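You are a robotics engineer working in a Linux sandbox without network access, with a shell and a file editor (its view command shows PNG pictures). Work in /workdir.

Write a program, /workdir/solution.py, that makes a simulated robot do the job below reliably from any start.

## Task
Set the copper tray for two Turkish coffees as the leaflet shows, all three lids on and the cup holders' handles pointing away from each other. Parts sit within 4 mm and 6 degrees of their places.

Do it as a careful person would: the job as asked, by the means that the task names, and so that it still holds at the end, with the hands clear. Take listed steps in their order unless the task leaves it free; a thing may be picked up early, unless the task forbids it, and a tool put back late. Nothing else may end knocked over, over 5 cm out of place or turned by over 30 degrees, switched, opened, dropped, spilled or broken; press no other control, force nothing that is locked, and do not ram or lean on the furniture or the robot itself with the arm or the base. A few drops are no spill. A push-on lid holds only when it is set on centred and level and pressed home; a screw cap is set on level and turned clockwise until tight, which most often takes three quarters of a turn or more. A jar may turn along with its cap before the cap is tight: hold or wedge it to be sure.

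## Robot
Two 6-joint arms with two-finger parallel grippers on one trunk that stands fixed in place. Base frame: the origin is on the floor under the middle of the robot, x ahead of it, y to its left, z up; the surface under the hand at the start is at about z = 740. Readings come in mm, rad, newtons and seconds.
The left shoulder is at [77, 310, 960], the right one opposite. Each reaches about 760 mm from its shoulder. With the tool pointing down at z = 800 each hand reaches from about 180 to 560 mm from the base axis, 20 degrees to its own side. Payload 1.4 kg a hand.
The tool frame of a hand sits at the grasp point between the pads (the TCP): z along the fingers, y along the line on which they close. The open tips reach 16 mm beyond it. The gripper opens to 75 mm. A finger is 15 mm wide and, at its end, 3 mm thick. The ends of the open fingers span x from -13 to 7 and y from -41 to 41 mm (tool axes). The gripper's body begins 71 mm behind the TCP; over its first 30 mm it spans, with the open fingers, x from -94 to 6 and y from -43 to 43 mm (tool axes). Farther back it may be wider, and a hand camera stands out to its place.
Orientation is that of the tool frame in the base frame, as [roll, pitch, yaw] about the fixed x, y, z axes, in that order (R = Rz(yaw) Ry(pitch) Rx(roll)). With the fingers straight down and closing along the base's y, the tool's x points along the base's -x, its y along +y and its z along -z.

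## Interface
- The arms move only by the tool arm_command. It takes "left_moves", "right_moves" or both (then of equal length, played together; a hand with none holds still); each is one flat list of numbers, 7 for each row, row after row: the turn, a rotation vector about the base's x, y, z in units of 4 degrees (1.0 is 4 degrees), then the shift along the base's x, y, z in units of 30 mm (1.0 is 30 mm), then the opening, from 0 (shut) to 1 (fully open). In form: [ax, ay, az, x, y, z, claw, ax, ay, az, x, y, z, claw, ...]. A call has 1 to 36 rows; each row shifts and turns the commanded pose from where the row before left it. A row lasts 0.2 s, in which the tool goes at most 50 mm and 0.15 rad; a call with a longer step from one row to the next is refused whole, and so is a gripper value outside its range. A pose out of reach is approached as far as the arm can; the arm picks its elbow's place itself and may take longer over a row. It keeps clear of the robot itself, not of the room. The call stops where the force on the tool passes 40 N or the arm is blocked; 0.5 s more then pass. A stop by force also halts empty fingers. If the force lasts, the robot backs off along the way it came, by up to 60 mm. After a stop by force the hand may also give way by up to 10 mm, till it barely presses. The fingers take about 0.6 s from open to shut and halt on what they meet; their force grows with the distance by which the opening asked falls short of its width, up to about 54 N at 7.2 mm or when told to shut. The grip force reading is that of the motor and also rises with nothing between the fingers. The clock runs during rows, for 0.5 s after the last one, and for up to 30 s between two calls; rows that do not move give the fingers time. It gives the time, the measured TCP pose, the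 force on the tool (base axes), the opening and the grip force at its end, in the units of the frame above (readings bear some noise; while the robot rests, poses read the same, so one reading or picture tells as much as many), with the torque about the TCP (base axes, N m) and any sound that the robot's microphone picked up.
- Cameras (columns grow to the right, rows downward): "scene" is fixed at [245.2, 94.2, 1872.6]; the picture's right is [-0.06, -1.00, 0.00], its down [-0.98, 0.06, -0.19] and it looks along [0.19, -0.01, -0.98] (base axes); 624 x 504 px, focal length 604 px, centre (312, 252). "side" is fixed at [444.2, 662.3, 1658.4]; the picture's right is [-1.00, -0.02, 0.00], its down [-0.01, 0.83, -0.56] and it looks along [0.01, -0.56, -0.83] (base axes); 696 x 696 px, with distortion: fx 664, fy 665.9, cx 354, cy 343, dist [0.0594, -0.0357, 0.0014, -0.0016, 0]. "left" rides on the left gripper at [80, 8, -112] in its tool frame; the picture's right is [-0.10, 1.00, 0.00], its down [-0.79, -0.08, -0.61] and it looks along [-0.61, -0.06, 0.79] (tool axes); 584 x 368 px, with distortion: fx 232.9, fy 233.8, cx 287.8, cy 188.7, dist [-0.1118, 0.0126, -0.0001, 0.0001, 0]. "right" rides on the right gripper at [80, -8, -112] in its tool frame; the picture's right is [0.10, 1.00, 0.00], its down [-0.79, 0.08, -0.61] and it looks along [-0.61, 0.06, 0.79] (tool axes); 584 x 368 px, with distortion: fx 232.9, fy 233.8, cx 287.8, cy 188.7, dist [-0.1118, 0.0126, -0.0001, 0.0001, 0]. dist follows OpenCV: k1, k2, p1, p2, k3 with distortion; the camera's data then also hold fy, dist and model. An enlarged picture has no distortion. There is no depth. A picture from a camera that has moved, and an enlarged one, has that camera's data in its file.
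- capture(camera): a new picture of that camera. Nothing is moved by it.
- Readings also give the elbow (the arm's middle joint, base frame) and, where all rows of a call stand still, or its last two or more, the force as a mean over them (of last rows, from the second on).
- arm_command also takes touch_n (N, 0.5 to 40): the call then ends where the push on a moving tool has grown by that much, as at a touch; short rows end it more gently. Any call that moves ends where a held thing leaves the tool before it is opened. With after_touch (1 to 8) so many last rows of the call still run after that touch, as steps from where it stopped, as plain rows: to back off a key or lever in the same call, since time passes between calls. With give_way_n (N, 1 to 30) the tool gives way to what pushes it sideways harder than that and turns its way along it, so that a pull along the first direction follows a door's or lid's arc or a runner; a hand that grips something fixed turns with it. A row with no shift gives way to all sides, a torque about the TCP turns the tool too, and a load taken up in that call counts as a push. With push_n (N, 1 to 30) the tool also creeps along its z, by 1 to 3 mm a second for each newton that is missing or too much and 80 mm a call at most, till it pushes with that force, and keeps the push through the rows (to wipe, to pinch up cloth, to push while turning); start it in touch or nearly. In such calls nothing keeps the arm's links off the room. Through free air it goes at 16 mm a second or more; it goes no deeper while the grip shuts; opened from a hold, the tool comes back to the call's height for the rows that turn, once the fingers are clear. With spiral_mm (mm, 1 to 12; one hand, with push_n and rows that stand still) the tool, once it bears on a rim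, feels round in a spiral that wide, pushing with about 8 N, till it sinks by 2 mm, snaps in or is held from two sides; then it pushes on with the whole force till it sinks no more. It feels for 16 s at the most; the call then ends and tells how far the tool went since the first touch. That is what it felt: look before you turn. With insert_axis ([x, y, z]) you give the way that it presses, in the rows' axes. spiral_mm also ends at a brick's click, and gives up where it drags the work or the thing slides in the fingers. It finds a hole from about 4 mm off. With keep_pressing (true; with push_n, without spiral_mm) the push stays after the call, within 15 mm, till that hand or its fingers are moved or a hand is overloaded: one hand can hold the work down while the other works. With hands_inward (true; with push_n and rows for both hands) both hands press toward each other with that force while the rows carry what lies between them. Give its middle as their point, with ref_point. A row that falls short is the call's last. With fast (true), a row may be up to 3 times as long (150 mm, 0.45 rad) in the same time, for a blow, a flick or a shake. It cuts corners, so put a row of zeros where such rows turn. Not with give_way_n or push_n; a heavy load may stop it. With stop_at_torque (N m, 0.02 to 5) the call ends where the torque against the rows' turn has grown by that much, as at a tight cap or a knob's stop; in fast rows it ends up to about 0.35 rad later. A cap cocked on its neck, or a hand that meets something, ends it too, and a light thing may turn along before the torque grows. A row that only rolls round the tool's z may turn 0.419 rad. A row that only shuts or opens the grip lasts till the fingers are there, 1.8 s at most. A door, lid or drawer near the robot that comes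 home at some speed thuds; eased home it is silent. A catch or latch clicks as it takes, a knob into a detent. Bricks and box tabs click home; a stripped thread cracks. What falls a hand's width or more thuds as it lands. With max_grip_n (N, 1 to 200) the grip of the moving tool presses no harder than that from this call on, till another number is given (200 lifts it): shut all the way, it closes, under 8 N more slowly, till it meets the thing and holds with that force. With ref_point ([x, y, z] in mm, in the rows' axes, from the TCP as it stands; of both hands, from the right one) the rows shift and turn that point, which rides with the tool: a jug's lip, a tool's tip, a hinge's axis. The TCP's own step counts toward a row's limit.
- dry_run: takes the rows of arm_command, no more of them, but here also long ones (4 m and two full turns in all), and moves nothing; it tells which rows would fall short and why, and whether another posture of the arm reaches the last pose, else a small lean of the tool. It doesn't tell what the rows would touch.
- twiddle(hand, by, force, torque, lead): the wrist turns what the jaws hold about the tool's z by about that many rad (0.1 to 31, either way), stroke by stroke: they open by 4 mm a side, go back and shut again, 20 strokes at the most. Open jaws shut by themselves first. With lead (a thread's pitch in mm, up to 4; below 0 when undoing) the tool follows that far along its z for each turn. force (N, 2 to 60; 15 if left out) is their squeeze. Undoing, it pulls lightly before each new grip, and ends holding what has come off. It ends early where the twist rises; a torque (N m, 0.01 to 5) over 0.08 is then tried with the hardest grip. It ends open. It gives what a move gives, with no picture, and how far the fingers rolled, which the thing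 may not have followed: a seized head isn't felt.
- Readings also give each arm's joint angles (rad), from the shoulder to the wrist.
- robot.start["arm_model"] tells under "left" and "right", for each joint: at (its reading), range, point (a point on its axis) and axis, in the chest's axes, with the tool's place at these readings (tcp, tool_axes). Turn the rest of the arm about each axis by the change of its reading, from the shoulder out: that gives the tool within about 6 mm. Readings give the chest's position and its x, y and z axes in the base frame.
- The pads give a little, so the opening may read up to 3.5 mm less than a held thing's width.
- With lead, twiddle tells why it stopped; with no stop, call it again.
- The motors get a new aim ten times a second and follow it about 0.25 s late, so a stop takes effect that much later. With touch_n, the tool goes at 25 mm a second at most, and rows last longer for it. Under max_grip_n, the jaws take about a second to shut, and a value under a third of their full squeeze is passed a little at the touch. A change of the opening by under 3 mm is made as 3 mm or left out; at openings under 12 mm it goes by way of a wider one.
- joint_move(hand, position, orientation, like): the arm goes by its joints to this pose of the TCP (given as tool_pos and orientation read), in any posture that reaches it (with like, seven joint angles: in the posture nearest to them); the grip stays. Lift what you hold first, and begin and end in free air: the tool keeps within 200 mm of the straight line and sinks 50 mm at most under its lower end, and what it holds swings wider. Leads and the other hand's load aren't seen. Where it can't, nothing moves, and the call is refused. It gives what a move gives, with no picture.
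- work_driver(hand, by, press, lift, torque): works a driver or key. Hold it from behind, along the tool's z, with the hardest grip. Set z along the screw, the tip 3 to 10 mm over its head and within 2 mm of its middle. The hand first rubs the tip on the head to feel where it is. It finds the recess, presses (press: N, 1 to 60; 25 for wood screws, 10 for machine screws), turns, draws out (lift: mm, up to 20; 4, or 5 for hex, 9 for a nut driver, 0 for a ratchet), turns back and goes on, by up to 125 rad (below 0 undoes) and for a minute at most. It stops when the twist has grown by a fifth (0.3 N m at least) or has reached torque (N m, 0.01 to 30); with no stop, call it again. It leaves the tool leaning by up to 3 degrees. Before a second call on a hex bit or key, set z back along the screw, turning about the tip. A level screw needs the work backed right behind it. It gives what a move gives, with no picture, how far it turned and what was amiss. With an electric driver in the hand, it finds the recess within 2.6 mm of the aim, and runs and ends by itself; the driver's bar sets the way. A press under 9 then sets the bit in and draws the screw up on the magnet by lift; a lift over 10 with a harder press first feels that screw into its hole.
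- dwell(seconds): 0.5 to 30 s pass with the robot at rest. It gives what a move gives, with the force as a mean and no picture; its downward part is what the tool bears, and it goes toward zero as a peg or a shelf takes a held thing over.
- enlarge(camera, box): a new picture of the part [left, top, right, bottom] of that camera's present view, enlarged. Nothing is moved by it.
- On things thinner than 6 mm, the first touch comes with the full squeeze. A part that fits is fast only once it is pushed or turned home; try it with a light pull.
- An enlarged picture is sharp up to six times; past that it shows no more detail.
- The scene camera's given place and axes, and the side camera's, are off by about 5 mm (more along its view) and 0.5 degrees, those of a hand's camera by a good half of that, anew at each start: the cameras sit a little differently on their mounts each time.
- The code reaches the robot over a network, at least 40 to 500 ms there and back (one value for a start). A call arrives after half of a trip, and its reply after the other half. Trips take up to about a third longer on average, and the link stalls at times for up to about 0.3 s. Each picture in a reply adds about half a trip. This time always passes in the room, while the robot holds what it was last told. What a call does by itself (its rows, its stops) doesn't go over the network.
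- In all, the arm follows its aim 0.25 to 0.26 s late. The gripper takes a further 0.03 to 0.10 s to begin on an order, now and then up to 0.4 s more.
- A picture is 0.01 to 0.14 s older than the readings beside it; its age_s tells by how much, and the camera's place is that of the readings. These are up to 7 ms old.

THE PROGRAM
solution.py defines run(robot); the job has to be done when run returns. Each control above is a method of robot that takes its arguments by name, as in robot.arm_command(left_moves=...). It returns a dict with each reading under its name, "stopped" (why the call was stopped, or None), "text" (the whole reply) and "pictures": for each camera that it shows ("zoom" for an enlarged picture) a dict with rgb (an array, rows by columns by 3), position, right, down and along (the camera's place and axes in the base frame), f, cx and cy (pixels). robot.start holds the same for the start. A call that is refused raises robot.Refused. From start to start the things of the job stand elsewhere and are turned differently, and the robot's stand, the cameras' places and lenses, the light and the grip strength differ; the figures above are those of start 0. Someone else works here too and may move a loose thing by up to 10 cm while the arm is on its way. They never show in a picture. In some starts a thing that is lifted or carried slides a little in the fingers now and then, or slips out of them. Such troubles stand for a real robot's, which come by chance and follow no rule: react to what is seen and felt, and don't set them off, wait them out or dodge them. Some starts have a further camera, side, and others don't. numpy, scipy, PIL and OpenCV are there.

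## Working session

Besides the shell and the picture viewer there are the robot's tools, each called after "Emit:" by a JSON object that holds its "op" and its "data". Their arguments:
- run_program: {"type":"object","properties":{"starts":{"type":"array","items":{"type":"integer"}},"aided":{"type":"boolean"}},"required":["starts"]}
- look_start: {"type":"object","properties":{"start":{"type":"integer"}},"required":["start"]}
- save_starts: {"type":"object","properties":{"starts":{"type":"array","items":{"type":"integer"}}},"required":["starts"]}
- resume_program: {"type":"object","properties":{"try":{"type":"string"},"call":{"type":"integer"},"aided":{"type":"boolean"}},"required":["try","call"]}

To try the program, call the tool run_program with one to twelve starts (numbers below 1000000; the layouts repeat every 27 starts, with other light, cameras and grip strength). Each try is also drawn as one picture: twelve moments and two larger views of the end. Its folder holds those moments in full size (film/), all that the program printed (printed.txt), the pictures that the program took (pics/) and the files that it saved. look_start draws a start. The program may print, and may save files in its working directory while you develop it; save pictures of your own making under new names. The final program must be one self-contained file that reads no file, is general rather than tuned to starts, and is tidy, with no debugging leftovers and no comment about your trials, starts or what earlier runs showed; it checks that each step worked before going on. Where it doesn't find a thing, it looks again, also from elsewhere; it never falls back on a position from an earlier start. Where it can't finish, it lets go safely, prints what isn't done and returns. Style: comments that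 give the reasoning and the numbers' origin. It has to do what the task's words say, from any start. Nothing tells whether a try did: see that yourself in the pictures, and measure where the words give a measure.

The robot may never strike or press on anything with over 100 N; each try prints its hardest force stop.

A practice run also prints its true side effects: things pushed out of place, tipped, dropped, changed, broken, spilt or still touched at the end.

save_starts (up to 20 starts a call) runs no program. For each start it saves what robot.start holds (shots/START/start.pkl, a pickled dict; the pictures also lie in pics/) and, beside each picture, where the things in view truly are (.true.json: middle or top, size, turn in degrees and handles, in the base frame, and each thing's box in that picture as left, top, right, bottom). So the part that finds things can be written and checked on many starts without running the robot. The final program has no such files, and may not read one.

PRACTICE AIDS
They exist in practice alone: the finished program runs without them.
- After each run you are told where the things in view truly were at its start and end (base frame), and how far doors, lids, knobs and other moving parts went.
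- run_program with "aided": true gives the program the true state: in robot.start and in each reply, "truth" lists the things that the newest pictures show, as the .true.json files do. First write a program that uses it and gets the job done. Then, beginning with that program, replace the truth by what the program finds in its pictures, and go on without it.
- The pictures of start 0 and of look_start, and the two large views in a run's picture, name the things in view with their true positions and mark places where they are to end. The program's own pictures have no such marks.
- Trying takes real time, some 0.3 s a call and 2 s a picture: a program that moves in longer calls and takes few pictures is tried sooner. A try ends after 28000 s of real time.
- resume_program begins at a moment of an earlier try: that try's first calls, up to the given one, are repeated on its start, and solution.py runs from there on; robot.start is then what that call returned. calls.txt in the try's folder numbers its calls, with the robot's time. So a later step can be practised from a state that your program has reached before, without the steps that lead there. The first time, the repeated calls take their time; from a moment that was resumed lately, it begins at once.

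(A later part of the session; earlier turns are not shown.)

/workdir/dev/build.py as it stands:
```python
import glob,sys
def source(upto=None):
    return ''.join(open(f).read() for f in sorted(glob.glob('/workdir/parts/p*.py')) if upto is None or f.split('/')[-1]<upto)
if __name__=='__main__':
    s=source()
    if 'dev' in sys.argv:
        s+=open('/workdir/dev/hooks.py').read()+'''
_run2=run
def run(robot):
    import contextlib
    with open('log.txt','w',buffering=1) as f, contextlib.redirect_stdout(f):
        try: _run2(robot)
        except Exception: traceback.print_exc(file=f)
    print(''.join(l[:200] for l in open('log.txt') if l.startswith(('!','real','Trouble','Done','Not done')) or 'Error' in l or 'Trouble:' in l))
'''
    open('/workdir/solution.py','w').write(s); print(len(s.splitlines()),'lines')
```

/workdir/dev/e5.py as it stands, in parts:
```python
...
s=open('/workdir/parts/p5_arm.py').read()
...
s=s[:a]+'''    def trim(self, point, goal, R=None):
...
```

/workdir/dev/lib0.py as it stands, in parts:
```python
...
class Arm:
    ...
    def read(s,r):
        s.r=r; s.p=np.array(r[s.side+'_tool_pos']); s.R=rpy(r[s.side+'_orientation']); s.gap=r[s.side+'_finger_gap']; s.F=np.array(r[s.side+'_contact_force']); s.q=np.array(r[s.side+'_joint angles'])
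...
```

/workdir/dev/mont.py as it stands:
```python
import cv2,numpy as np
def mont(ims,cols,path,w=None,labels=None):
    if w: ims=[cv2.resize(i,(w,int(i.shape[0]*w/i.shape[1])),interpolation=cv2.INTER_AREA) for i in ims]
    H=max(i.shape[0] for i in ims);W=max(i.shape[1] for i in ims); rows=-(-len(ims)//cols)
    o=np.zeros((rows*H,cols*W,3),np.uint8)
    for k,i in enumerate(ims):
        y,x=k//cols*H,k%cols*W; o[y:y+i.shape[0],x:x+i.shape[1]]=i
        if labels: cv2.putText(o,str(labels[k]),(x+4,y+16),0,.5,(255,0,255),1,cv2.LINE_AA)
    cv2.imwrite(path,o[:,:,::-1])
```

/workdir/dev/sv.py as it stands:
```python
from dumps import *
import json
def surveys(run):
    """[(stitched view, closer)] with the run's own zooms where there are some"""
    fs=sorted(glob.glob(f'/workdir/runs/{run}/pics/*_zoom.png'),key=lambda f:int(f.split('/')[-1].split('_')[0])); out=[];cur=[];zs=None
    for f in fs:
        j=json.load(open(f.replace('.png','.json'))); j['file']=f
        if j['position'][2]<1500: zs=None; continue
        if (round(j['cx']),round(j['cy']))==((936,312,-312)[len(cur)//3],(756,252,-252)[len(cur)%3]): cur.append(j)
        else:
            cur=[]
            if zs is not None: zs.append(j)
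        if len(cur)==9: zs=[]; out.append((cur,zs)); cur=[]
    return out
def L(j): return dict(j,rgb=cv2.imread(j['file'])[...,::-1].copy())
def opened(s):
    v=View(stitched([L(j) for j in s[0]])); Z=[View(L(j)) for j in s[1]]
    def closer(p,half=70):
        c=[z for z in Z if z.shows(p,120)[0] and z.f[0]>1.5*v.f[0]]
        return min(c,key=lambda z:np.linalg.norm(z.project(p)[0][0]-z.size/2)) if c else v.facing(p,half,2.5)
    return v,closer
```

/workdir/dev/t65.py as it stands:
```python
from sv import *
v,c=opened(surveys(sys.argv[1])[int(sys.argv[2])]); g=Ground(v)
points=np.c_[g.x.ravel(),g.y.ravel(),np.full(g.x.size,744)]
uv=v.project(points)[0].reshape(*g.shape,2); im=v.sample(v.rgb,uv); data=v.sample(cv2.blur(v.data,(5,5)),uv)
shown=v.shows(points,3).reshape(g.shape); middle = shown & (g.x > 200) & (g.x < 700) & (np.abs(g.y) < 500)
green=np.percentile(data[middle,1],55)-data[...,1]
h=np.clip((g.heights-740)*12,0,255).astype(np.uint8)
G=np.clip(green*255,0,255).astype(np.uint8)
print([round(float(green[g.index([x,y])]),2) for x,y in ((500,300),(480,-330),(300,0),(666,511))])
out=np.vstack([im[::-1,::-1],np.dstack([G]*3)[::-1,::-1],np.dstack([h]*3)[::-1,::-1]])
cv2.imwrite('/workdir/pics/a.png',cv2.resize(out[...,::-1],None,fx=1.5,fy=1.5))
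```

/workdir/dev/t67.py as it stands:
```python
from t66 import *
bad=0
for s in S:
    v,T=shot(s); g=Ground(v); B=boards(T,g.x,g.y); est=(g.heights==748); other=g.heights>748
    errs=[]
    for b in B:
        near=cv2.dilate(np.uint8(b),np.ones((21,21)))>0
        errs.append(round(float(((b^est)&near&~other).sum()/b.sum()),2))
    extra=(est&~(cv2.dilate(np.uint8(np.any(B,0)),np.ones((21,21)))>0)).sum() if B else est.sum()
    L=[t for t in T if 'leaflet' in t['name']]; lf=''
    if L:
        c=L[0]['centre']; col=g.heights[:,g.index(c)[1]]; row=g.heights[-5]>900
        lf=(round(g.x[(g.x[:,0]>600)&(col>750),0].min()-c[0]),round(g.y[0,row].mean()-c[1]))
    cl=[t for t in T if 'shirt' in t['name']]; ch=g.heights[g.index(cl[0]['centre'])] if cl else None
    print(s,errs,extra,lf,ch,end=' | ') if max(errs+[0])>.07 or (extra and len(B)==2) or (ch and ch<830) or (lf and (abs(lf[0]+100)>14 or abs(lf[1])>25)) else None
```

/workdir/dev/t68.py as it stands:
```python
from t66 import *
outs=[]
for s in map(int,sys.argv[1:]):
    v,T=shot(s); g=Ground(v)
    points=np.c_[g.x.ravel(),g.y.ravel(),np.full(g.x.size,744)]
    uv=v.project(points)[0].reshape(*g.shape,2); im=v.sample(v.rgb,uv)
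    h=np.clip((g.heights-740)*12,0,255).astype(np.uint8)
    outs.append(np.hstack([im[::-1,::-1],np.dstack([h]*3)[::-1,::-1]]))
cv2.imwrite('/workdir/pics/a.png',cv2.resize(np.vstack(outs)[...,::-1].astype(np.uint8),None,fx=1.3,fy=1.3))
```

```bash
cd /workdir; cat dev/hooks.py; cat dev/core.py
```

```text
# ---- dev hooks
import time, pickle, traceback, os
np.set_printoptions(precision=1,suppress=True,linewidth=170)
def _draw(view,things,screens=(),step=3.0):
    im=view.rgb.copy()
    for t in things:
        rows=t.edges(view.pose.p,step,screens)
        if not len(rows): continue
        uv,n,sc,_=view.across(rows); uv=uv+n*(rows[:,10]*sc*(rows[:,9]==PLAIN))[:,None]
        for (u,v),kind,ok in zip(uv,rows[:,9],view.shows(rows[:,:3])):
            if ok: cv2.circle(im,(int((u-.5)*16),int((v-.5)*16)),14,[(0,255,0),(0,0,255),(255,0,255)][int(kind)],-1,cv2.LINE_AA,4)
    return im
_N=[0]; _last={}; _calls=[0]
_fit=fit
def fit(views,things,freedoms,*a,**k):
    _fit(views,things,freedoms,*a,**k); _last.update(views=views,things=things,freedoms=freedoms,screens=a[1] if len(a)>1 else ())
    if len(views)==2:
        _N[0]+=1; os.makedirs('dbg',exist_ok=True)
        im=np.hstack([cv2.resize(_draw(v,things,a[1]),(584,368)) for v in views]); cv2.imwrite(f'dbg/{_N[0]:03d}.jpg',im[...,::-1],[1,88])
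        e=freedoms[0]
        print(f'   L{_N[0]} c{_calls[0]} eye',e.moved[:3],np.degrees(e.moved[3:]),'|',' '.join(f'{f.members[0].shape.name}{f.moved[:3]}{np.degrees(f.moved[3:])}' for f in freedoms[1:] if len(f.members)==1 and f.members[0] in _last.get('focus',())),'|',' '.join(f'{t.shape.name}:{t.score:.2f}/{t.seen}' for t in things if t.seen))
def _wrap(cls,name,before=None,after=None):
    f=getattr(cls,name)
    def g(self,*a,**k):
        if before: before(self,*a,**k)
        r=f(self,*a,**k)
        if after: after(self,r,*a,**k)
        return r
    setattr(cls,name,g)
_wrap(Job,'look',lambda s,arm,point,targets,*a,**k:_last.update(focus=list(targets)+[arm.held]))
_wrap(Job,'survey',None,lambda s,r:print(f'SURVEY c{_calls[0]} t{time.time()-_T0:.0f} tray',s.table.tray.pose.p,f'{math.degrees(s.table.tray.pose.yaw):.0f}','; '.join(f'{p.shape.name}{p.middle.round().astype(int).tolist()} {p.score:.2f}/{p.gold:.2f}'+(f' T{p.tilt:.0f}' if p.tilt>1 else '') for p in s.table.parts),'MISSING',[m.name for m in s.table.missing()]))
_wrap(Job,'choose',None,lambda s,r,seats:print(f'CHOOSE c{_calls[0]} t{time.time()-_T0:.0f}',r[0].part.shape.name,r[0].part.middle,r[0].arm.name,f'cost {r[0].cost:.1f} lean {degrees_between((r[0].part.pose*r[0].stance.open*r[0].grip).axis,-UP):.0f}',r[1] and r[1].ring,r[0].relay and (r[0].relay.p,r[0].relay.axis)))
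_wrap(Arm,'fingers',None,lambda s,r,o,**k:print('   fingers',o,'gap',s.gap))
_wrap(Arm,'calibrate',lambda s:_last.update(m=s.mount),lambda s,r:print('   mount',r,s.mount.p-_last['m'].p))
_wrap(Arm,'line',None,lambda s,r,goal,*a,**k:print('   line miss',s.tool.p-goal.p,'sag',s.sag*1e3) if VERBOSE else None)
def _placed(s,r,arm,seat,relay=None):
    p=_last['load']; g=relay or seat.pose
    print(f'PUT c{_calls[0]}',p.shape.name,'relay' if relay else 'ok' if seat.part else 'REJECT',p.pose.p-g.p,f'tilt {p.tilt:.1f} score {p.score:.2f} yaw {math.degrees(wrap(p.pose.yaw-g.yaw)) if p.shape is HOLDER else 0:.1f}')
_wrap(Job,'put',lambda s,arm,*a:_last.update(load=arm.held),_placed)
_wrap(Job,'sits',None,lambda s,r,seat,view,cov:print('   sits' if r else 'UNSEAT',seat.shape.name,seat.ring,f'{seat.part.score:.2f}/{seat.part.seen} aside %.1f twist %.1f'%seat.errors(seat.part),f'tilt {seat.part.tilt:.1f}'))
_seek=seek
def seek(view,part,*a):
    p,s0=part.pose,part.score; r=_seek(view,part,*a)
    if r: print('SEEK',part.shape.name,bool(a[1]),f'{s0:.2f}->{part.score:.2f}',part.pose.p-p.p,np.degrees(turn_of(part.pose.R@p.R.T)))
    return r
_tth=turn_to_handle
def turn_to_handle(view,h,screens,known=True):
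    p=h.pose; r=_tth(view,h,screens,known)
    if r and known: print('HANDLE turned by',round(math.degrees(wrap(h.pose.yaw-p.yaw))))
    return r
_wrap(Arm,'trim',lambda s,p,*a:_last.update(own=s.tool.into(p),tc=_calls[0]),lambda s,r,p,goal,*a:print('   trim',goal-p,'->',goal-s.tool.out(_last['own']),_calls[0]-_last['tc']))
def _scene_cmp(s,*a):
    T=s.robot.capture(camera='scene').get('truth')
    if not T: return
    _last['truth']=T; tp,tt=_true(s.table.tray); tr=Pose([*tp[:2],740],about_z(math.radians(tt['yaw'])))
    for seat in s.seats:
        if seat.part and not any(o.below is seat and o.part for o in s.seats):
            p,t=_true(seat.part); r=TRAY.rings[seat.ring][:2]
            if t: print('   TOP',seat.shape.name,seat.ring,'est',s.table.tray.pose.into(seat.part.middle)[:2]-r,'true',tr.into(p)[:2]-r,'view',s.table.tray.pose.R.T@unit(p-s.scene.pose.p))
_wrap(Job,'inspect',None,_scene_cmp)
def _nest(s,*a):
    for seat in s.seats:
        if seat.below and seat.below.part and not any(o.below is seat and o.part for o in s.seats):
            base=seat.below.part; lower=base.shape; part=Thing(seat.shape,base.pose*Pose(seat.height*UP))
            view, others, proofs = s.closer(part.middle), s.table.without([base,seat.part]).parts, []
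            for stack in ([Thing(lower, base.pose)], [Thing(lower, base.pose), part]):
                freedoms = [Freedom(stack, base.middle, spread_of(2, 0.1, 0.1, 2)), loose(part, 0.3, 0.1, 0.5)]
                fit([view], stack, freedoms, [3, 2, 1.5], others + stack, step=2.0, with_handle=False)
                proofs.append(sum((thing.score - FOUND) * thing.seen for thing in stack))
            print('   NEST',seat.shape.name.replace(' ','_'),bool(seat.part),f'{part.score:.2f}/{part.gold:.2f}/{proofs[1]-proofs[0]:.0f}')
_wrap(Job,'inspect',None,_nest)
VERBOSE=False; LIMIT_S=4500; TRIES=8
_TN={SAUCER:'metal saucer',HOLDER:'cup holder',CUP:'porcelain cup',CUP_LID:'small cup lid',GLASS:'small water glass',BOWL:'footed sweet bowl',BOWL_LID:'large sweet lid',TRAY:'copper coffee tray'}
def _true(thing):
    c=[t for t in _last.get('truth',[]) if t['name']==_TN[thing.shape]]
    if not c: return None,None
    t=min(c,key=lambda t:np.linalg.norm(t['centre']-thing.middle)); p=np.array(t['centre'],float)
    if thing.shape is HOLDER: p-=9.5*about_z(math.radians(t['yaw']))[:,0]
    return p,t
def _cmp(s,r,arm,point,targets,*a,**k):
    tp,tt=_true(s.table.tray)
    if tp is None or not s.table.on_tray(point): return
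    out=[]
    for th in {*targets,arm.held}-{None,s.table.tray}:
        p,t=_true(th)
        if p is None: continue
        e=s.table.tray.pose.into(th.middle); tr=Pose([*tp[:2],740],about_z(math.radians(tt['yaw']))).into(p)
        ring=min(TRAY.rings.values(),key=lambda r:np.hypot(*(e[:2]-r[:2])))
        out.append(f"{th.shape.name} est{e-[*ring[:2],0]} T{th.tilt:.1f} true{tr-[*ring[:2],0]} T{t['tilt']}")
    print('      =',' ; '.join(out),'tray',tp[:2],tt['yaw'],'view',s.table.tray.pose.R.T@unit(point-(arm.tool*arm.mount).p))
_wrap(Job,'look',None,_cmp)
def _chk(s,r,arm,seat,relay=None):
    if seat and seat.part and seat.shape is SAUCER and 'truth' in _last:
        s.park(arm); wide=View(s.robot.start['pictures']['scene']); v=enlarged(s.robot,'scene',wide,s.table.tray.middle,170); tray=Thing(TRAY,s.table.tray.pose); p=Thing(SAUCER,seat.part.pose)
        fit([v],[tray],[loose(tray,3,.01,.01,1)],[6,4,2.5,1.5],s.riders); fit([v],[p],[loose(p,3,.01,.01,1)],[5,3,1.5],[])
        print('SCENE saucer',tray.pose.into(p.pose.p)[:2]-TRAY.rings[seat.ring][:2],tray.score,p.score)


class _Robot:
    def __init__(s,r): s._r=r; s.start=r.start; s.Refused=r.Refused
    def __getattr__(s,n):
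        f=getattr(s._r,n)
        def g(**k):
            _calls[0]+=1
            if time.time()-_T0>LIMIT_S: print('! dev time limit'); raise SystemError
            r=f(**k)
            if r.get('truth') and n in('capture',): _last['truth']=r['truth']
            return r
        return g
_run=run
def run(robot):
    global _T0; _T0=time.time()
    try: _run(_Robot(robot))
    except Trouble: traceback.print_exc(file=__import__('sys').stdout)
    print('real time',time.time()-_T0)
DUMP=True
def _dump(s,r,arm,views,point,targets,astray):
    if not DUMP or not r: return
    os.makedirs('dump',exist_ok=True)
    pickle.dump(dict(views=[dict(png=cv2.imencode('.png',v.rgb)[1],f=v.f,c=v.centre,dist=v.dist,p=v.pose.p,R=v.pose.R) for v in views],
        things=[dict(name=t.shape.name,p=t.pose.p,R=t.pose.R,flat=t.flat,score=t.score,held=t is arm.held,fitted=t in _last['things'],rider=t in s.riders,target=t in targets) for t in s.table.things],
        tool=(arm.tool.p,arm.tool.R),gap=arm.gap,side=arm.side,truth=_last.get('truth'),point=point),open(f'dump/{_N[0]:03d}.pkl','wb'))
_wrap(Job,'match',None,_dump)
def _inf(s,r,arm,place,*a):
    if 0:
        import copy; a=copy.copy(arm); a.robot=None; _last['inf']=1; print('! infinite stance',r[0],place.p)
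        P=lambda q:(q.p,q.R)
        pickle.dump(dict(things=[(t.shape.name,P(t.pose),t is arm.held) for t in s.table.things],grip=P(arm.grip),place=P(place),state=arm.state,mount=P(arm.mount),side=arm.side,heights=s.table.ground.heights),open('inf.pkl','wb'))
_wrap(Job,'stance_for',None,_inf)
SURVEY_ONLY=False
def _save_table(s,r):
    P=lambda q:(q.p,q.R)
    if not os.path.exists('table.pkl'): pickle.dump(dict(things=[(t.shape.name,P(t.pose),t.flat) for t in s.table.things],ground=dict(s.table.ground.__dict__,aside=None),start={k:v for k,v in s.robot.start.items() if k!='truth'}),open('table.pkl','wb'))
    if SURVEY_ONLY: raise SystemError
_wrap(Job,'survey',None,_save_table)

_F=[]
def _f0(s,path,learn=True): _last['f']=(s.q.copy(),s.heading.copy(),s.sag.copy())
def _f1(s,r,path,learn=True):
    _F.append(dict(kind='follow',side=s.side,learn=learn,q0=_last['f'][0],h0=_last['f'][1],sag=_last['f'][2],h=s.heading.copy(),path=np.array(path[-4:]),n=len(path),q=s.q.copy(),aim=joints_for(s.aim.p,s.aim.R,s.side)[0],held=s.held and s.held.shape.name,c=_calls[0])); pickle.dump(_F,open('follow.pkl','wb'))
_wrap(Arm,'follow',_f0,_f1)
def _t1(s,r,*a):
    _F.append(dict(kind='trim',side=s.side,q0=_last['f'][0],h0=_last['f'][1],sag=_last['f'][2],h=s.heading.copy(),q=s.q.copy(),aim=joints_for(s.aim.p,s.aim.R,s.side)[0],held=s.held and s.held.shape.name,c=_calls[0]))
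_wrap(Arm,'trim',lambda s,*a:_f0(s,0),_t1)
import sys,pickle,glob,time; sys.path.insert(0,'/workdir/dev')
import build as _b
for _f in sorted(glob.glob('/workdir/parts/p*.py')): exec(compile(open(_f).read(),_f,'exec'),globals())
from mont import mont
np.set_printoptions(precision=2,suppress=True,linewidth=170)
NAMES={'metal saucer':SAUCER,'cup holder':HOLDER,'porcelain cup':CUP,'small cup lid':CUP_LID,'small water glass':GLASS,'footed sweet bowl':BOWL,'large sweet lid':BOWL_LID,'copper coffee tray':TRAY}
def from_truth(t):
    sh=NAMES[t['name']]; R=about_z(np.radians(t['yaw'])); c=np.array(t['centre'])
    if sh is TRAY: return Thing(sh,Pose([c[0],c[1],740],R))
    if sh is HOLDER: c=c-R[:,0]*9.5
    return Thing(sh,Pose(c-[0,0,sh.height/2] if t['tilt'] else [c[0],c[1],t['foot_top_z'][0]],R))
def draw(view,things,screens=(),k=1,step=2.0,im=None):
    im=cv2.resize(view.rgb,None,fx=k,fy=k,interpolation=cv2.INTER_CUBIC) if im is None else im
    for t in things:
        rows=t.edges(view.pose.p,step,screens)
        if not len(rows): continue
        uv,n,sc,_=view.across(rows); uv=uv+n*(rows[:,10]*sc*(rows[:,9]==PLAIN))[:,None]
        for (u,v),kind,ok in zip(uv*k,rows[:,9],view.shows(rows[:,:3])):
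            if ok: cv2.circle(im,(int((u-.5)*16),int((v-.5)*16)),14,[(0,255,0),(0,0,255),(255,0,255)][int(kind)],-1,cv2.LINE_AA,4)
    return im
```

```bash
cd /workdir/dev; sed -i 's/g=Ground(v); B=/g=Ground(v,from_truth([t for t in T if "tray" in t["name"]][0])); B=/' t67.py; sed -i 's/g=Ground(v)$/g=Ground(v,from_truth([t for t in T if "tray" in t["name"]][0]))/' t68.py; sed -i 's/g=Ground(v)/g=Ground(v,find_tray(v))/' t65.py; time python t67.py
```

```text
0 [0.1, 0.15] 0  None | 2 [0.11] 3987  None | 5 [0.05, 0.09] 0  840.0 | 6 [0.15] 4015  None | 7 [1.0, 0.05] 0  840.0 | 8 [0.12, 0.11] 0  None | 9 [0.14, 1.0] 0  None | 10 [0.09, 0.09] 0  None | 11 [0.1, 0.1] 0  None | 12 [0.13, 0.09] 0  840.0 | 13 [0.1, 0.06] 0  840.0 | 15 [0.05, 0.03] 0  740.0 | 16 [0.08, 0.09] 0  None | 17 [0.2, 0.16] 0  840.0 | 18 [0.08, 0.05] 0  None | 19 [0.24, 0.26] 0  None | 20 [0.21, 0.18] 0  None | 21 [1.0, 0.07] 0  None | 22 [0.01, 0.04] 0  776.9360008239746 | 23 [0.09, 0.09] 0  None | 25 [0.25, 0.21] 0  None | 26 [1.0, 0.11] 0  840.0 | 27 [0.2, 0.26] 0  None | 28 [0.05, 0.08] 0  840.0 | 29 [0.14, 0.13] 0  None | 30 [0.08, 0.04] 0  None | 31 [0.18] 4015  None | 32 [1.0, 0.04] 0  None | 33 [0.07, 0.1] 0  None | 35 [1.0, 0.06] 0  None | 36 [0.22] 4015  None | 37 [0.32, 0.27] 0  None | 38 [0.11, 0.09] 0  None | 39 [0.06, 0.08] 0  840.0 | 200 [0.05, 0.11] 0  840.0 | 201 [0.09, 0.04] 0  840.0 | 202 [1.0, 0.07] 0  840.0 | 203 [0.05, 0.09] 0  None | 204 [0.11] 4015  None | 205 [0.1, 0.1] 0  None | 208 [0.1] 4015  None | 210 [1.0, 0.15] 0  None | 211 [0.12, 0.09] 0  None | 212 [0.1, 0.04] 0  None | 213 [0.08, 0.07] 0  None | 214 [1.0, 0.01] 0  None | 215 [0.12, 0.04] 0  840.0 | 216 [0.21] 3981  None | 217 [0.19, 0.12] 0  840.0 | 218 [0.08, 0.05] 0  None | 219 [0.18, 0.15] 0  None | 220 [0.15] 4015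  740.0 | 221 [1.0, 0.09] 0  None | 222 [0.05, 0.08] 0  None | 223 [0.14] 3989  840.0 | 225 [0.05, 0.09] 0  840.0 | 226 [0.12, 0.22] 0  809.7289962768555 | 227 [1.0, 0.09] 0  None | 232 [0.09, 0.1] 0  None | 233 [0.12, 0.16] 0  840.0 | 234 [0.1, 0.11] 0  None | 235 [1.0, 0.11] 0  None | 236 [0.07, 0.1] 0  None | 237 [0.08, 0.11] 0  835.5 | 238 [0.11, 0.12] 0  None | 
real	1m6.845s
user	1m6.474s
sys	0m0.512s
```

```bash
cd /workdir; cat parts/p0* parts/p1* 
```

```text
"""Sets the copper tray for two Turkish coffees, in the order of the leaflet.

Every part is a body of revolution with gold rims or a gold knob, so it is found by
laying the edges of its known shape onto the pictures.  The scene camera gives a map
of the table.  The hand's camera then sees the part, the fingers and the seat in one
picture, which takes the arm's own errors out of each grasp and each setting down.
Lengths are in mm, angles in rad unless a name or a comment says degrees.
"""
import math
from contextlib import suppress
from functools import cached_property, partial

import cv2
import numpy as np
from scipy.linalg import block_diag
from scipy.spatial.transform import Rotation

TABLE = 740.0            # height of the table top, from the robot's data sheet
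BOARD = 8.0              # thickness of the two boards that the parts wait on
UP = np.array([0.0, 0.0, 1.0])


# ------------------------------------------------------------------ small geometry

def unit(v):
    v = np.asarray(v, float)
    return v / np.maximum(np.linalg.norm(v, axis=-1, keepdims=True), 1e-12)


def turn(vector):
    """Rotation matrix of a rotation vector."""
    return cv2.Rodrigues(np.asarray(vector, float))[0]


def turn_of(matrix):
    """Rotation vector of a rotation matrix."""
    return Rotation.from_matrix(matrix).as_rotvec()


def about_z(angle):
    c, s = math.cos(angle), math.sin(angle)
    return np.array([[c, -s, 0.0], [s, c, 0.0], [0.0, 0.0, 1.0]])


def swing(a, b):
    """The least rotation that takes the unit vector a to b."""
    axis = np.cross(a, b)
    sine = np.linalg.norm(axis)
    if sine < 1e-9:
        axis = np.cross(a, [1.0, 0.0, 0.0] if abs(a[0]) < 0.9 else [0.0, 1.0, 0.0])
    return turn(unit(axis) * math.atan2(sine, np.dot(a, b)))


def degrees_between(a, b):
    return math.degrees(math.acos(np.clip(np.dot(a, b), -1.0, 1.0)))


def wrap(angle):
    return (angle + math.pi) % (2 * math.pi) - math.pi


def direction(azimuth, from_up):
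    s = math.sin(from_up)
    return np.array([s * math.cos(azimuth), s * math.sin(azimuth), math.cos(from_up)])


class Pose:
    """A frame: origin p and axes R (as columns)."""

    def __init__(self, p=(0.0, 0.0, 0.0), R=np.eye(3)):
        self.p, self.R = np.array(p, float), np.array(R, float)

    def __mul__(self, other):
        return Pose(self.p + self.R @ other.p, self.R @ other.R)

    def inverse(self):
        return Pose(-self.R.T @ self.p, self.R.T)

    def out(self, points):
        """Points of this frame, in the outer frame."""
        return np.asarray(points, float) @ self.R.T + self.p

    def into(self, points):
        """Points of the outer frame, in this frame."""
        return (np.asarray(points, float) - self.p) @ self.R

    def shifted(self, shift):
        return Pose(self.p + shift, self.R)

    def turned(self, R, pivot):
        return Pose(pivot + R @ (self.p - pivot), R @ self.R)

    @property
    def axis(self):
        return self.R[:, 2]

    @property
    def yaw(self):
        return math.atan2(self.R[1, 0], self.R[0, 0])


# ------------------------------------------------------------------ the parts' shapes
# All sizes were measured in enlarged pictures.  A part's frame has its origin in the
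# middle of its foot and z along its axis; a holder's handle lies along +x.

PLAIN, WIRE, GOLD_EDGE = 0, 1, 2     # an edge of any colour, a gold tube, a knob's outline


def circle(radius, z, step, middle=(0.0, 0.0)):
    """Points, tangents and outward normals round a level circle."""
    n = max(10, int(2 * math.pi * radius / step))
    a = (np.arange(n) + 0.5) * 2 * math.pi / n
    out = np.c_[np.cos(a), np.sin(a), np.zeros(n)]
    return out * radius + [*middle, z], np.c_[-out[:, 1], out[:, 0], np.zeros(n)], out


def along_line(corners, step):
    """Evenly spaced points and tangents along a polygon line."""
    corners = np.asarray(corners, float)
    s = np.r_[0, np.cumsum(np.linalg.norm(np.diff(corners, axis=0), axis=1))]
    n = max(1, int(round(s[-1] / step)))
    at = (np.arange(n) + 0.5) * s[-1] / n
    k = np.searchsorted(s, at) - 1
    tangents = unit(corners[k + 1] - corners[k])
    return corners[k] + tangents * (at - s[k])[:, None], tangents


def edge_rows(points, tangents, normals, kind, width):
    """Edge samples as rows: point, tangent, outward normal, kind, half width."""
    n = len(points)
    return np.c_[points, tangents, normals, np.full(n, kind), np.full(n, width)]


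class Shape:
    """A body of revolution.

    outline: (r, z) from the middle of the foot outward and up;  hollow: (r, z) of the
    inside, from the rim down;  wires: (r, z, tube radius) of gold rings;  creases:
    (r, z) of other circles that show;  knob: height from which the outline is gold;
    rests: the tilts of its axis (degrees) at which a long side of its convex hull is level.
    """

    def __init__(self, name, outline, rests, hollow=(), wires=(), creases=(), knob=None,
                 handle=None, clear=False):
        self.name, self.wires, self.creases = name, wires, creases
        self.knob, self.handle, self.clear = knob, handle, clear
        self.outline, self.rests = np.array(outline, float), np.radians(rests)
        self.radius = max([self.outline[:, 0].max()] + [r + t for r, _, t in wires])
        self.height = max([self.outline[:, 1].max()] + [z + t for _, z, t in wires])
        self.foot = self.outline[1, 0]
        self.middle = np.array([0.0, 0.0, self.height / 2])
        self.bound = math.hypot(self.radius, self.height / 2)
        # Signed distance to the material over (r, z), in cells of a quarter mm.
        cut = np.array(list(outline) + list(hollow), float)
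        solid = np.zeros((4 * 200, 4 * 120), np.uint8)
        cv2.fillPoly(solid, [np.round((cut + [0, 60]) * 4).astype(np.int32)], 1)
        for r, z, t in wires:
            cv2.circle(solid, (round(r * 4), round((z + 60) * 4)), round(t * 4), 1, -1)
        self.field = (cv2.distanceTransform(1 - solid, cv2.DIST_L2, 5)
                      - cv2.distanceTransform(solid, cv2.DIST_L2, 5)) / 4

    def drop(self, R):
        """How far the lowest point lies under the origin when the part has the axes R."""
        return float(np.max(self.outline @ [math.hypot(R[0, 2], R[1, 2]), -R[2, 2]]))

    def resting(self, xy, height, azimuth=0.0, tilt=0.0):
        """The pose with the middle over xy, the lowest point at that height, and the axis
        tilted toward the azimuth."""
        R = about_z(azimuth) @ turn([0, tilt, 0])
        return Pose([*(np.asarray(xy)[:2] - (R @ self.middle)[:2]), height + self.drop(R)], R)

    def hull_points(self):
        """Points all round the outside, for the test of what a held part would touch."""
        return np.vstack([circle(r, z, 12.0)[0] for r, z in along_line(self.outline, 10.0)[0]]
                         + [circle(*self.outline[self.outline[:, 0].argmax()], 8.0)[0], circle(self.foot, 0, 8.0)[0]]
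                         + ([self.handle] if self.handle else []))

    def distance(self, points, with_handle=True):
        """Distance of points (own frame) from the body, negative inside it."""
        r = np.hypot(points[..., 0], points[..., 1])
        rows = np.clip((points[..., 2] + 60) * 4 + 0.5, 0, 799).astype(np.intp)
        d = self.field[rows, np.minimum(r * 4 + 0.5, 479).astype(np.intp)]
        return np.minimum(d, handle_distance(points)) if self.handle and with_handle else d

    def hides(self, points, eye):
        """Which of the points (own frame) the body hides from the eye."""
        hidden = np.zeros(len(points), bool)
        rays, lengths = unit(eye - points), np.linalg.norm(eye - points, axis=1)
        nearest = np.sum((self.middle - points) * rays, axis=1)
        miss = np.linalg.norm(points + rays * nearest[:, None] - self.middle, axis=1)
        near = (miss < self.bound) & (nearest > -self.bound) & (nearest < lengths)
        if near.any() and not (self.clear and unit(eye)[2] > -0.6):      # a glass's thick foot lets little through
            s = nearest[near, None] + np.arange(-self.bound, self.bound, 1.0)
            d = self.distance(points[near, None] + rays[near, None] * s[..., None], with_handle=False)
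            hidden[near] = ((d < -0.6) & (s > 1.0)).any(axis=1)
        return hidden

    def edges(self, eye, step, with_handle=True):
        """The edges as seen from the eye (own frame), hidden ones included."""
        rows = [edge_rows(*circle(r, z, step), WIRE, t) for r, z, t in self.wires]
        rows += [edge_rows(*circle(r, z, step), PLAIN, 0) for r, z in self.creases]
        if self.clear and unit(eye)[2] < -0.6:     # from the foot, a glass's rim shows only as its outline
            rows = [edge_rows(*circle(*self.outline[-1], step), PLAIN, 0)]
        if self.handle is not None and with_handle:
            points, tangents = along_line(self.handle, step / 2)
            rows.append(edge_rows(points, tangents, 0 * points, WIRE, HANDLE_TUBE))
        line = self.outline
        runs = unit(np.diff(line, axis=0))
        normals = np.c_[runs[:, 1], -runs[:, 0]]
        far, azimuth = max(math.hypot(eye[0], eye[1]), 1e-6), math.atan2(eye[1], eye[0])
        for k, (nr, nz) in enumerate(normals):
            gold = self.knob is not None and line[k, 1] >= self.knob
            kind, spacing = (GOLD_EDGE, step / 2.5) if gold else (PLAIN, step)
            # A cone shows its outline along the two lines where the rays graze it.
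            if abs(nr) > 1e-3 and np.linalg.norm(line[k + 1] - line[k]) > 0.4 * spacing:
                r, z = along_line(line[k:k + 2], spacing)[0].T
                cosine = (r - nz * (eye[2] - z) / nr) / far
                seen = np.abs(cosine) < 1
                off = np.arccos(cosine[seen])
                a = azimuth + np.r_[off, -off]
                out = np.c_[np.cos(a), np.sin(a), 0 * a]
                r, z = np.tile(r[seen], 2)[:, None], np.tile(z[seen], 2)[:, None]
                rows.append(edge_rows(out * r + UP * z, out * runs[k, 0] + UP * runs[k, 1],
                                      out * nr + UP * nz, kind, 0))
            # A convex corner shows where only one of its two faces looks at the eye.
            if k and runs[k - 1, 0] * runs[k, 1] - runs[k - 1, 1] * runs[k, 0] > 0:
                points, tangents, out = circle(*line[k], spacing)
                below, above = out * normals[k - 1, 0] + UP * normals[k - 1, 1], out * nr + UP * nz
                a = np.sum(below * (eye - points), axis=1)[:, None]
                b = np.sum(above * (eye - points), axis=1)[:, None]
                seen = (a * b < 0)[:, 0]
                rows.append(edge_rows(points[seen], tangents[seen],
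                                      unit(below * np.abs(b) + above * np.abs(a))[seen], kind, 0))
        return np.vstack(rows)


HANDLE_TUBE = 2.0
HANDLE = [(x, 0, z) for x, z in [(27.8, 38.0), (37.4, 39.1), (40.3, 38.1), (42.7, 35.2),
                                 (43.1, 29.4), (40.9, 25.5), (37.9, 24.4), (26.8, 23.7)]]


def handle_distance(points):
    """Distance from a holder's handle, which counts as a disc 19 mm across."""
    disc = np.maximum(np.hypot(points[..., 0] - 35.5, points[..., 2] - 31.5) - 7.5, 0)
    return np.hypot(disc, points[..., 1]) - HANDLE_TUBE


def with_knob(dome, top):
    """A lid's outline: both domes carry the same knob, 19 mm high on its neck."""
    return dome + [(2.6, top - 19.2), (2.5, top - 15.9), (5.55, top - 12.9), (5.8, top - 6.6), (0, top)]


SAUCER = Shape('saucer', [(0, 0), (25, 0), (24.6, 4.3), (44.3, 13.2)], (0, 180),
               hollow=[(44.4, 14.5), (19, 7.7), (18, 3.8), (0, 3.8)],
               wires=[(44.8, 14.7, 1.0)], creases=[(18.9, 7.7)])
HOLDER = Shape('holder', [(0, 0), (16.6, 0), (16.7, 3.5), (7.5, 9), (15.5, 11.5), (23.8, 22.5), (26, 41)], (0, 72, 180),
               hollow=[(22.9, 41.5), (20.5, 23), (14, 13.8), (0, 13.8)],
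               wires=[(26.05, 42.1, 1.0), (24.1, 23.2, 0.7)], creases=[(16.75, 3.65), (14.0, 13.8)], handle=HANDLE)
CUP = Shape('cup', [(0, 0), (12.6, 0), (18, 5.6), (20.5, 11.5), (22.2, 19.5), (24.1, 33.9), (25.2, 44)],
            (0, 46, 80, 180), hollow=[(21.4, 44.3), (19.5, 21), (15.5, 6), (15.2, 3), (0, 3)],
            wires=[(24.3, 44.8, 1.0)], creases=[(15.2, 3.0)])
GLASS = Shape('glass', [(0, 0), (18.7, 0), (22.7, 71)], (0, 87, 180), hollow=[(20.5, 71), (17, 7), (0, 7)],
              wires=[(21.7, 71.7, 1.0), (22.15, 60.15, 0.5)], clear=True)
BOWL = Shape('bowl', [(0, 0), (21.7, 0), (22.1, 2.7), (7, 8.5), (6.9, 16.5), (27.6, 26.7), (29.6, 43)], (0, 78, 180),
             hollow=[(26, 43), (25, 28), (0, 28)], wires=[(29.4, 43.3, 1.0)])
CUP_LID = Shape('cup lid', with_knob([(0, 0), (20.7, 0), (21, 5.2), (25, 5.2), (25.7, 6.4), (24.1, 13.8),
                                      (22.1, 16.3), (11.5, 21.9)], 45.4), (0, 95, 126), knob=26)
BOWL_LID = Shape('bowl lid', with_knob([(0, 0), (25.7, 0), (25.7, 4.8), (29, 4.8), (30.2, 6.5), (28.6, 17.7),
                                        (26.5, 21.4), (17, 27.3)], 56.5), (0, 95, 126), knob=37)


class TrayShape:
    """The tray: x along its length, +y toward the glasses, origin on the table."""

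    name, clear = 'tray', True
    half, corner, height, floor = np.array([149.8, 102.4]), 34.5, 13.7, 3.8
    middle = np.array([0.0, 0.0, 5.0])
    bound = 175.0
    # Middle and radius of the raised gold rings that take the feet.
    rings = {'bowl': (0.0, 35.9, 25.2),
             'glass-': (-82.0, 57.9, 22.15), 'glass+': (82.0, 57.9, 22.15),
             'saucer-': (-88.0, -38.1, 28.15), 'saucer+': (88.0, -38.1, 28.15)}
    ring_z, ring_tube = 4.2, 1.5

    def edges(self, eye, step, with_handle=True):
        rows = [edge_rows(*circle(r, self.ring_z, step, (x, y)), WIRE, self.ring_tube)
                for x, y, r in self.rings.values()]
        # The rolled rim is a tube of 2 mm radius; only its outer side is a sure edge.
        line = []
        for k, signs in enumerate([(1, 1), (-1, 1), (-1, -1), (1, -1), (1, 1)]):
            for a in (k + np.linspace(0, 1, 7)[:1 if k == 4 else 7]) * math.pi / 2:
                xy = signs * (self.half - self.corner) + (self.corner - 2) * np.array([math.cos(a), math.sin(a)])
                line.append([*xy, self.height - 2])
        points, tangents = along_line(line, 3 * step)
        outward = np.cross(tangents, UP)
        free = np.sum(outward * unit(eye - points), axis=1) < 0.15       # no wall shows below it
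        return np.vstack(rows + [edge_rows(points, tangents, outward, PLAIN, 2.0)[free]])

    def hides(self, points, eye):
        return np.zeros(len(points), bool)

    def outside(self, points):
        """How far points (own frame) are outside the rim, seen from above."""
        d = np.abs(points[..., :2]) - (self.half - self.corner)
        return np.linalg.norm(np.maximum(d, 0), axis=-1) + np.minimum(d.max(axis=-1), 0) - self.corner

    def distance(self, points):
        """Distance from the floor, or from the rim, which is 8 mm wide with its slope."""
        outside = self.outside(points)
        floor = np.where(outside < 0, points[..., 2] - self.floor, np.inf)
        return np.minimum(floor, np.hypot(np.maximum(np.abs(outside + 4) - 4, 0),
                                          np.maximum(points[..., 2] - self.height, 0)))


TRAY = TrayShape()


class HandShape:
    """The gripper in its tool frame, as its own and the other hand's camera show it.  A finger
    is a wedge: straight at x = 7, with a flat pad 12.5 mm wide at the tip."""

    name, tip, middle = 'hand', 14.2, np.zeros(3)
    heights = [-71, -55, -50, -40, -27, -13.5, tip]
    far_side = [-94, -94, -85, -60, -38, -27.2, -6]
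    thickness = [26, 25, 23, 18.5, 13, 7.1, 2.3]

    def __init__(self, gap):
        self.gap = gap

    def edges(self, eye, step, with_handle=True):
        """The outline of the open fingers: the pad's tip and far side, and the finger's back."""
        rows = []
        for line, normal in (([(-37.4, 0, -27), (-6, 0, self.tip), (6.5, 0, self.tip)], (0, -1, 0)),
                             ([(6.9, 2.3, 13.5), (6.9, 7.1, -13.5), (6.9, 19, -42)], (0, 1, 0)),
                             ([(6.5, 0, self.tip), (6.5, 2, self.tip)], (0, 0, 1))):
            for mirror in ([1, 1, 1], [1, -1, 1]):
                points, tangents = along_line((np.array(line) + [0, self.gap / 2, 0]) * mirror,
                                              step / 4 if normal[2] else step)
                rows.append(edge_rows(points, tangents, 0 * points + np.multiply(normal, mirror), PLAIN, 0))
        return np.vstack(rows)

    def hides(self, points, eye):
        rays = points - eye
        first = (8 - eye[0]) / np.minimum(rays[:, 0], -1e-6)
        last = np.minimum.reduce([np.ones(len(rays)), (self.tip + 1 - eye[2]) / np.maximum(rays[:, 2], 1e-6),
                                  (-95 - eye[0]) / np.minimum(rays[:, 0], -1e-6)])
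        s = first[:, None] + (last - first)[:, None] * np.linspace(0, 1, 30)
        x, y, z = np.moveaxis(eye + rays[:, None] * s[..., None], 2, 0)
        y = np.abs(y) - self.gap / 2
        finger = ((y > -0.8) & (y < np.interp(z, self.heights, self.thickness) + 1.5)
                  & (x > np.interp(z, self.heights, self.far_side) - 1.5))
        return (first < last) & (finger | ((z < -58) & (y < 30))).any(axis=1)

    def balls(self, camera):
        """Rows of x, y, z, radius that cover the hand.  Away from the tips the radii hold a
        margin, since an error of the hand's tilt counts more there."""
        rows = []
        for z in (self.tip + 1, 8, 0, -9, -19, -30, -42, -55, -70):
            far, thick = np.interp(z, self.heights, self.far_side), np.interp(z, self.heights, self.thickness)
            margin = max(0.0, -z / 14)
            for x in np.linspace(far, 7, 2 + int((7 - far) / (9 + 2 * margin))):
                rows += [(x, sign * (self.gap / 2 + y), z, margin) for sign in (1, -1) for y in (0, thick)]
        rows += [(x, y, -86, 21) for x in (-79, -56, -32, -9) for y in (-29, 0, 29)]
        rows += [(-44, 0, z, 48) for z in (-125, -166)]
        rows += [(*(camera * [k, 1, 1] + [4, 0, -4]), 14 if k < 1 else 25) for k in (0.25, 0.5, 0.75, 1)]
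        return np.array(rows, float)


FOUND = 0.45         # a part in plain view scores 0.5 to 0.95, its outline on a bare place under 0.35


class Thing:
    """A shape at a pose."""

    def __init__(self, shape, pose):
        self.shape, self.pose = shape, pose
        self.score = self.gold = self.seen = 0       # how well it showed in the last fit
        self.flat = False                            # known to stand level on a known height
        self.doubted = False                         # a hand's camera has missed it at this pose

    @property
    def middle(self):
        return self.pose.out(self.shape.middle)

    @property
    def tilt(self):
        return degrees_between(self.pose.axis, UP)

    @property
    def lying(self):
        return self.tilt > 45

    @property
    def lowest(self):
        return self.pose.p[2] - self.shape.drop(self.pose.R)

    def settle(self, height, within):
        """Lays the part on a level at that height, if it is within so many degrees of a way to rest
        there.  A lying holder may be propped up by its handle."""
        tilt, (x, y, _) = math.radians(self.tilt), self.pose.axis
        rest = min(self.shape.rests, key=lambda rest: abs(rest - tilt))
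        self.flat = abs(rest - tilt) < math.radians(within) and not (self.shape.handle and self.lying)
        if self.flat:
            self.pose = self.pose.turned(swing(self.pose.axis, direction(math.atan2(y, x), rest)), self.middle)
            self.pose.p[2] = height + self.shape.drop(self.pose.R)

    def hides(self, points, eye):
        return self.shape.hides(self.pose.into(points), self.pose.into(eye))

    def edges(self, eye, step, screens=(), with_handle=True, handle_only=False):
        """The edges that the eye sees, in the base frame; screens may hide some."""
        rows = self.shape.edges(self.pose.into(eye), step, with_handle)
        if handle_only:
            rows = rows[rows[:, 10] == HANDLE_TUBE]
        rows[:, 0:3] = self.pose.out(rows[:, 0:3])
        rows[:, 3:6] = rows[:, 3:6] @ self.pose.R.T
        rows[:, 6:9] = rows[:, 6:9] @ self.pose.R.T
        rows = rows[np.abs(np.sum(rows[:, 3:6] * unit(eye - rows[:, :3]), axis=1)) < 0.97]
        for screen in [s for s in screens if s is not self] + [self] * isinstance(self.shape, Shape):
            lifted = rows[:, :3] + 0.3 * rows[:, 6:9] + unit(eye - rows[:, :3]) * rows[:, 10:11] / 2
            rows = rows[~screen.hides(lifted, eye)]
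        return rows
```

```bash
cd /workdir; cp -r parts parts_bak7; python dev/build.py; python -c "
import ast;s=open('solution.py').read();ast.parse(s);print([(i+1,len(l)) for i,l in enumerate(s.splitlines()) if len(l)>120])"
```

```text
2073 lines
[(1747, 124)]
```

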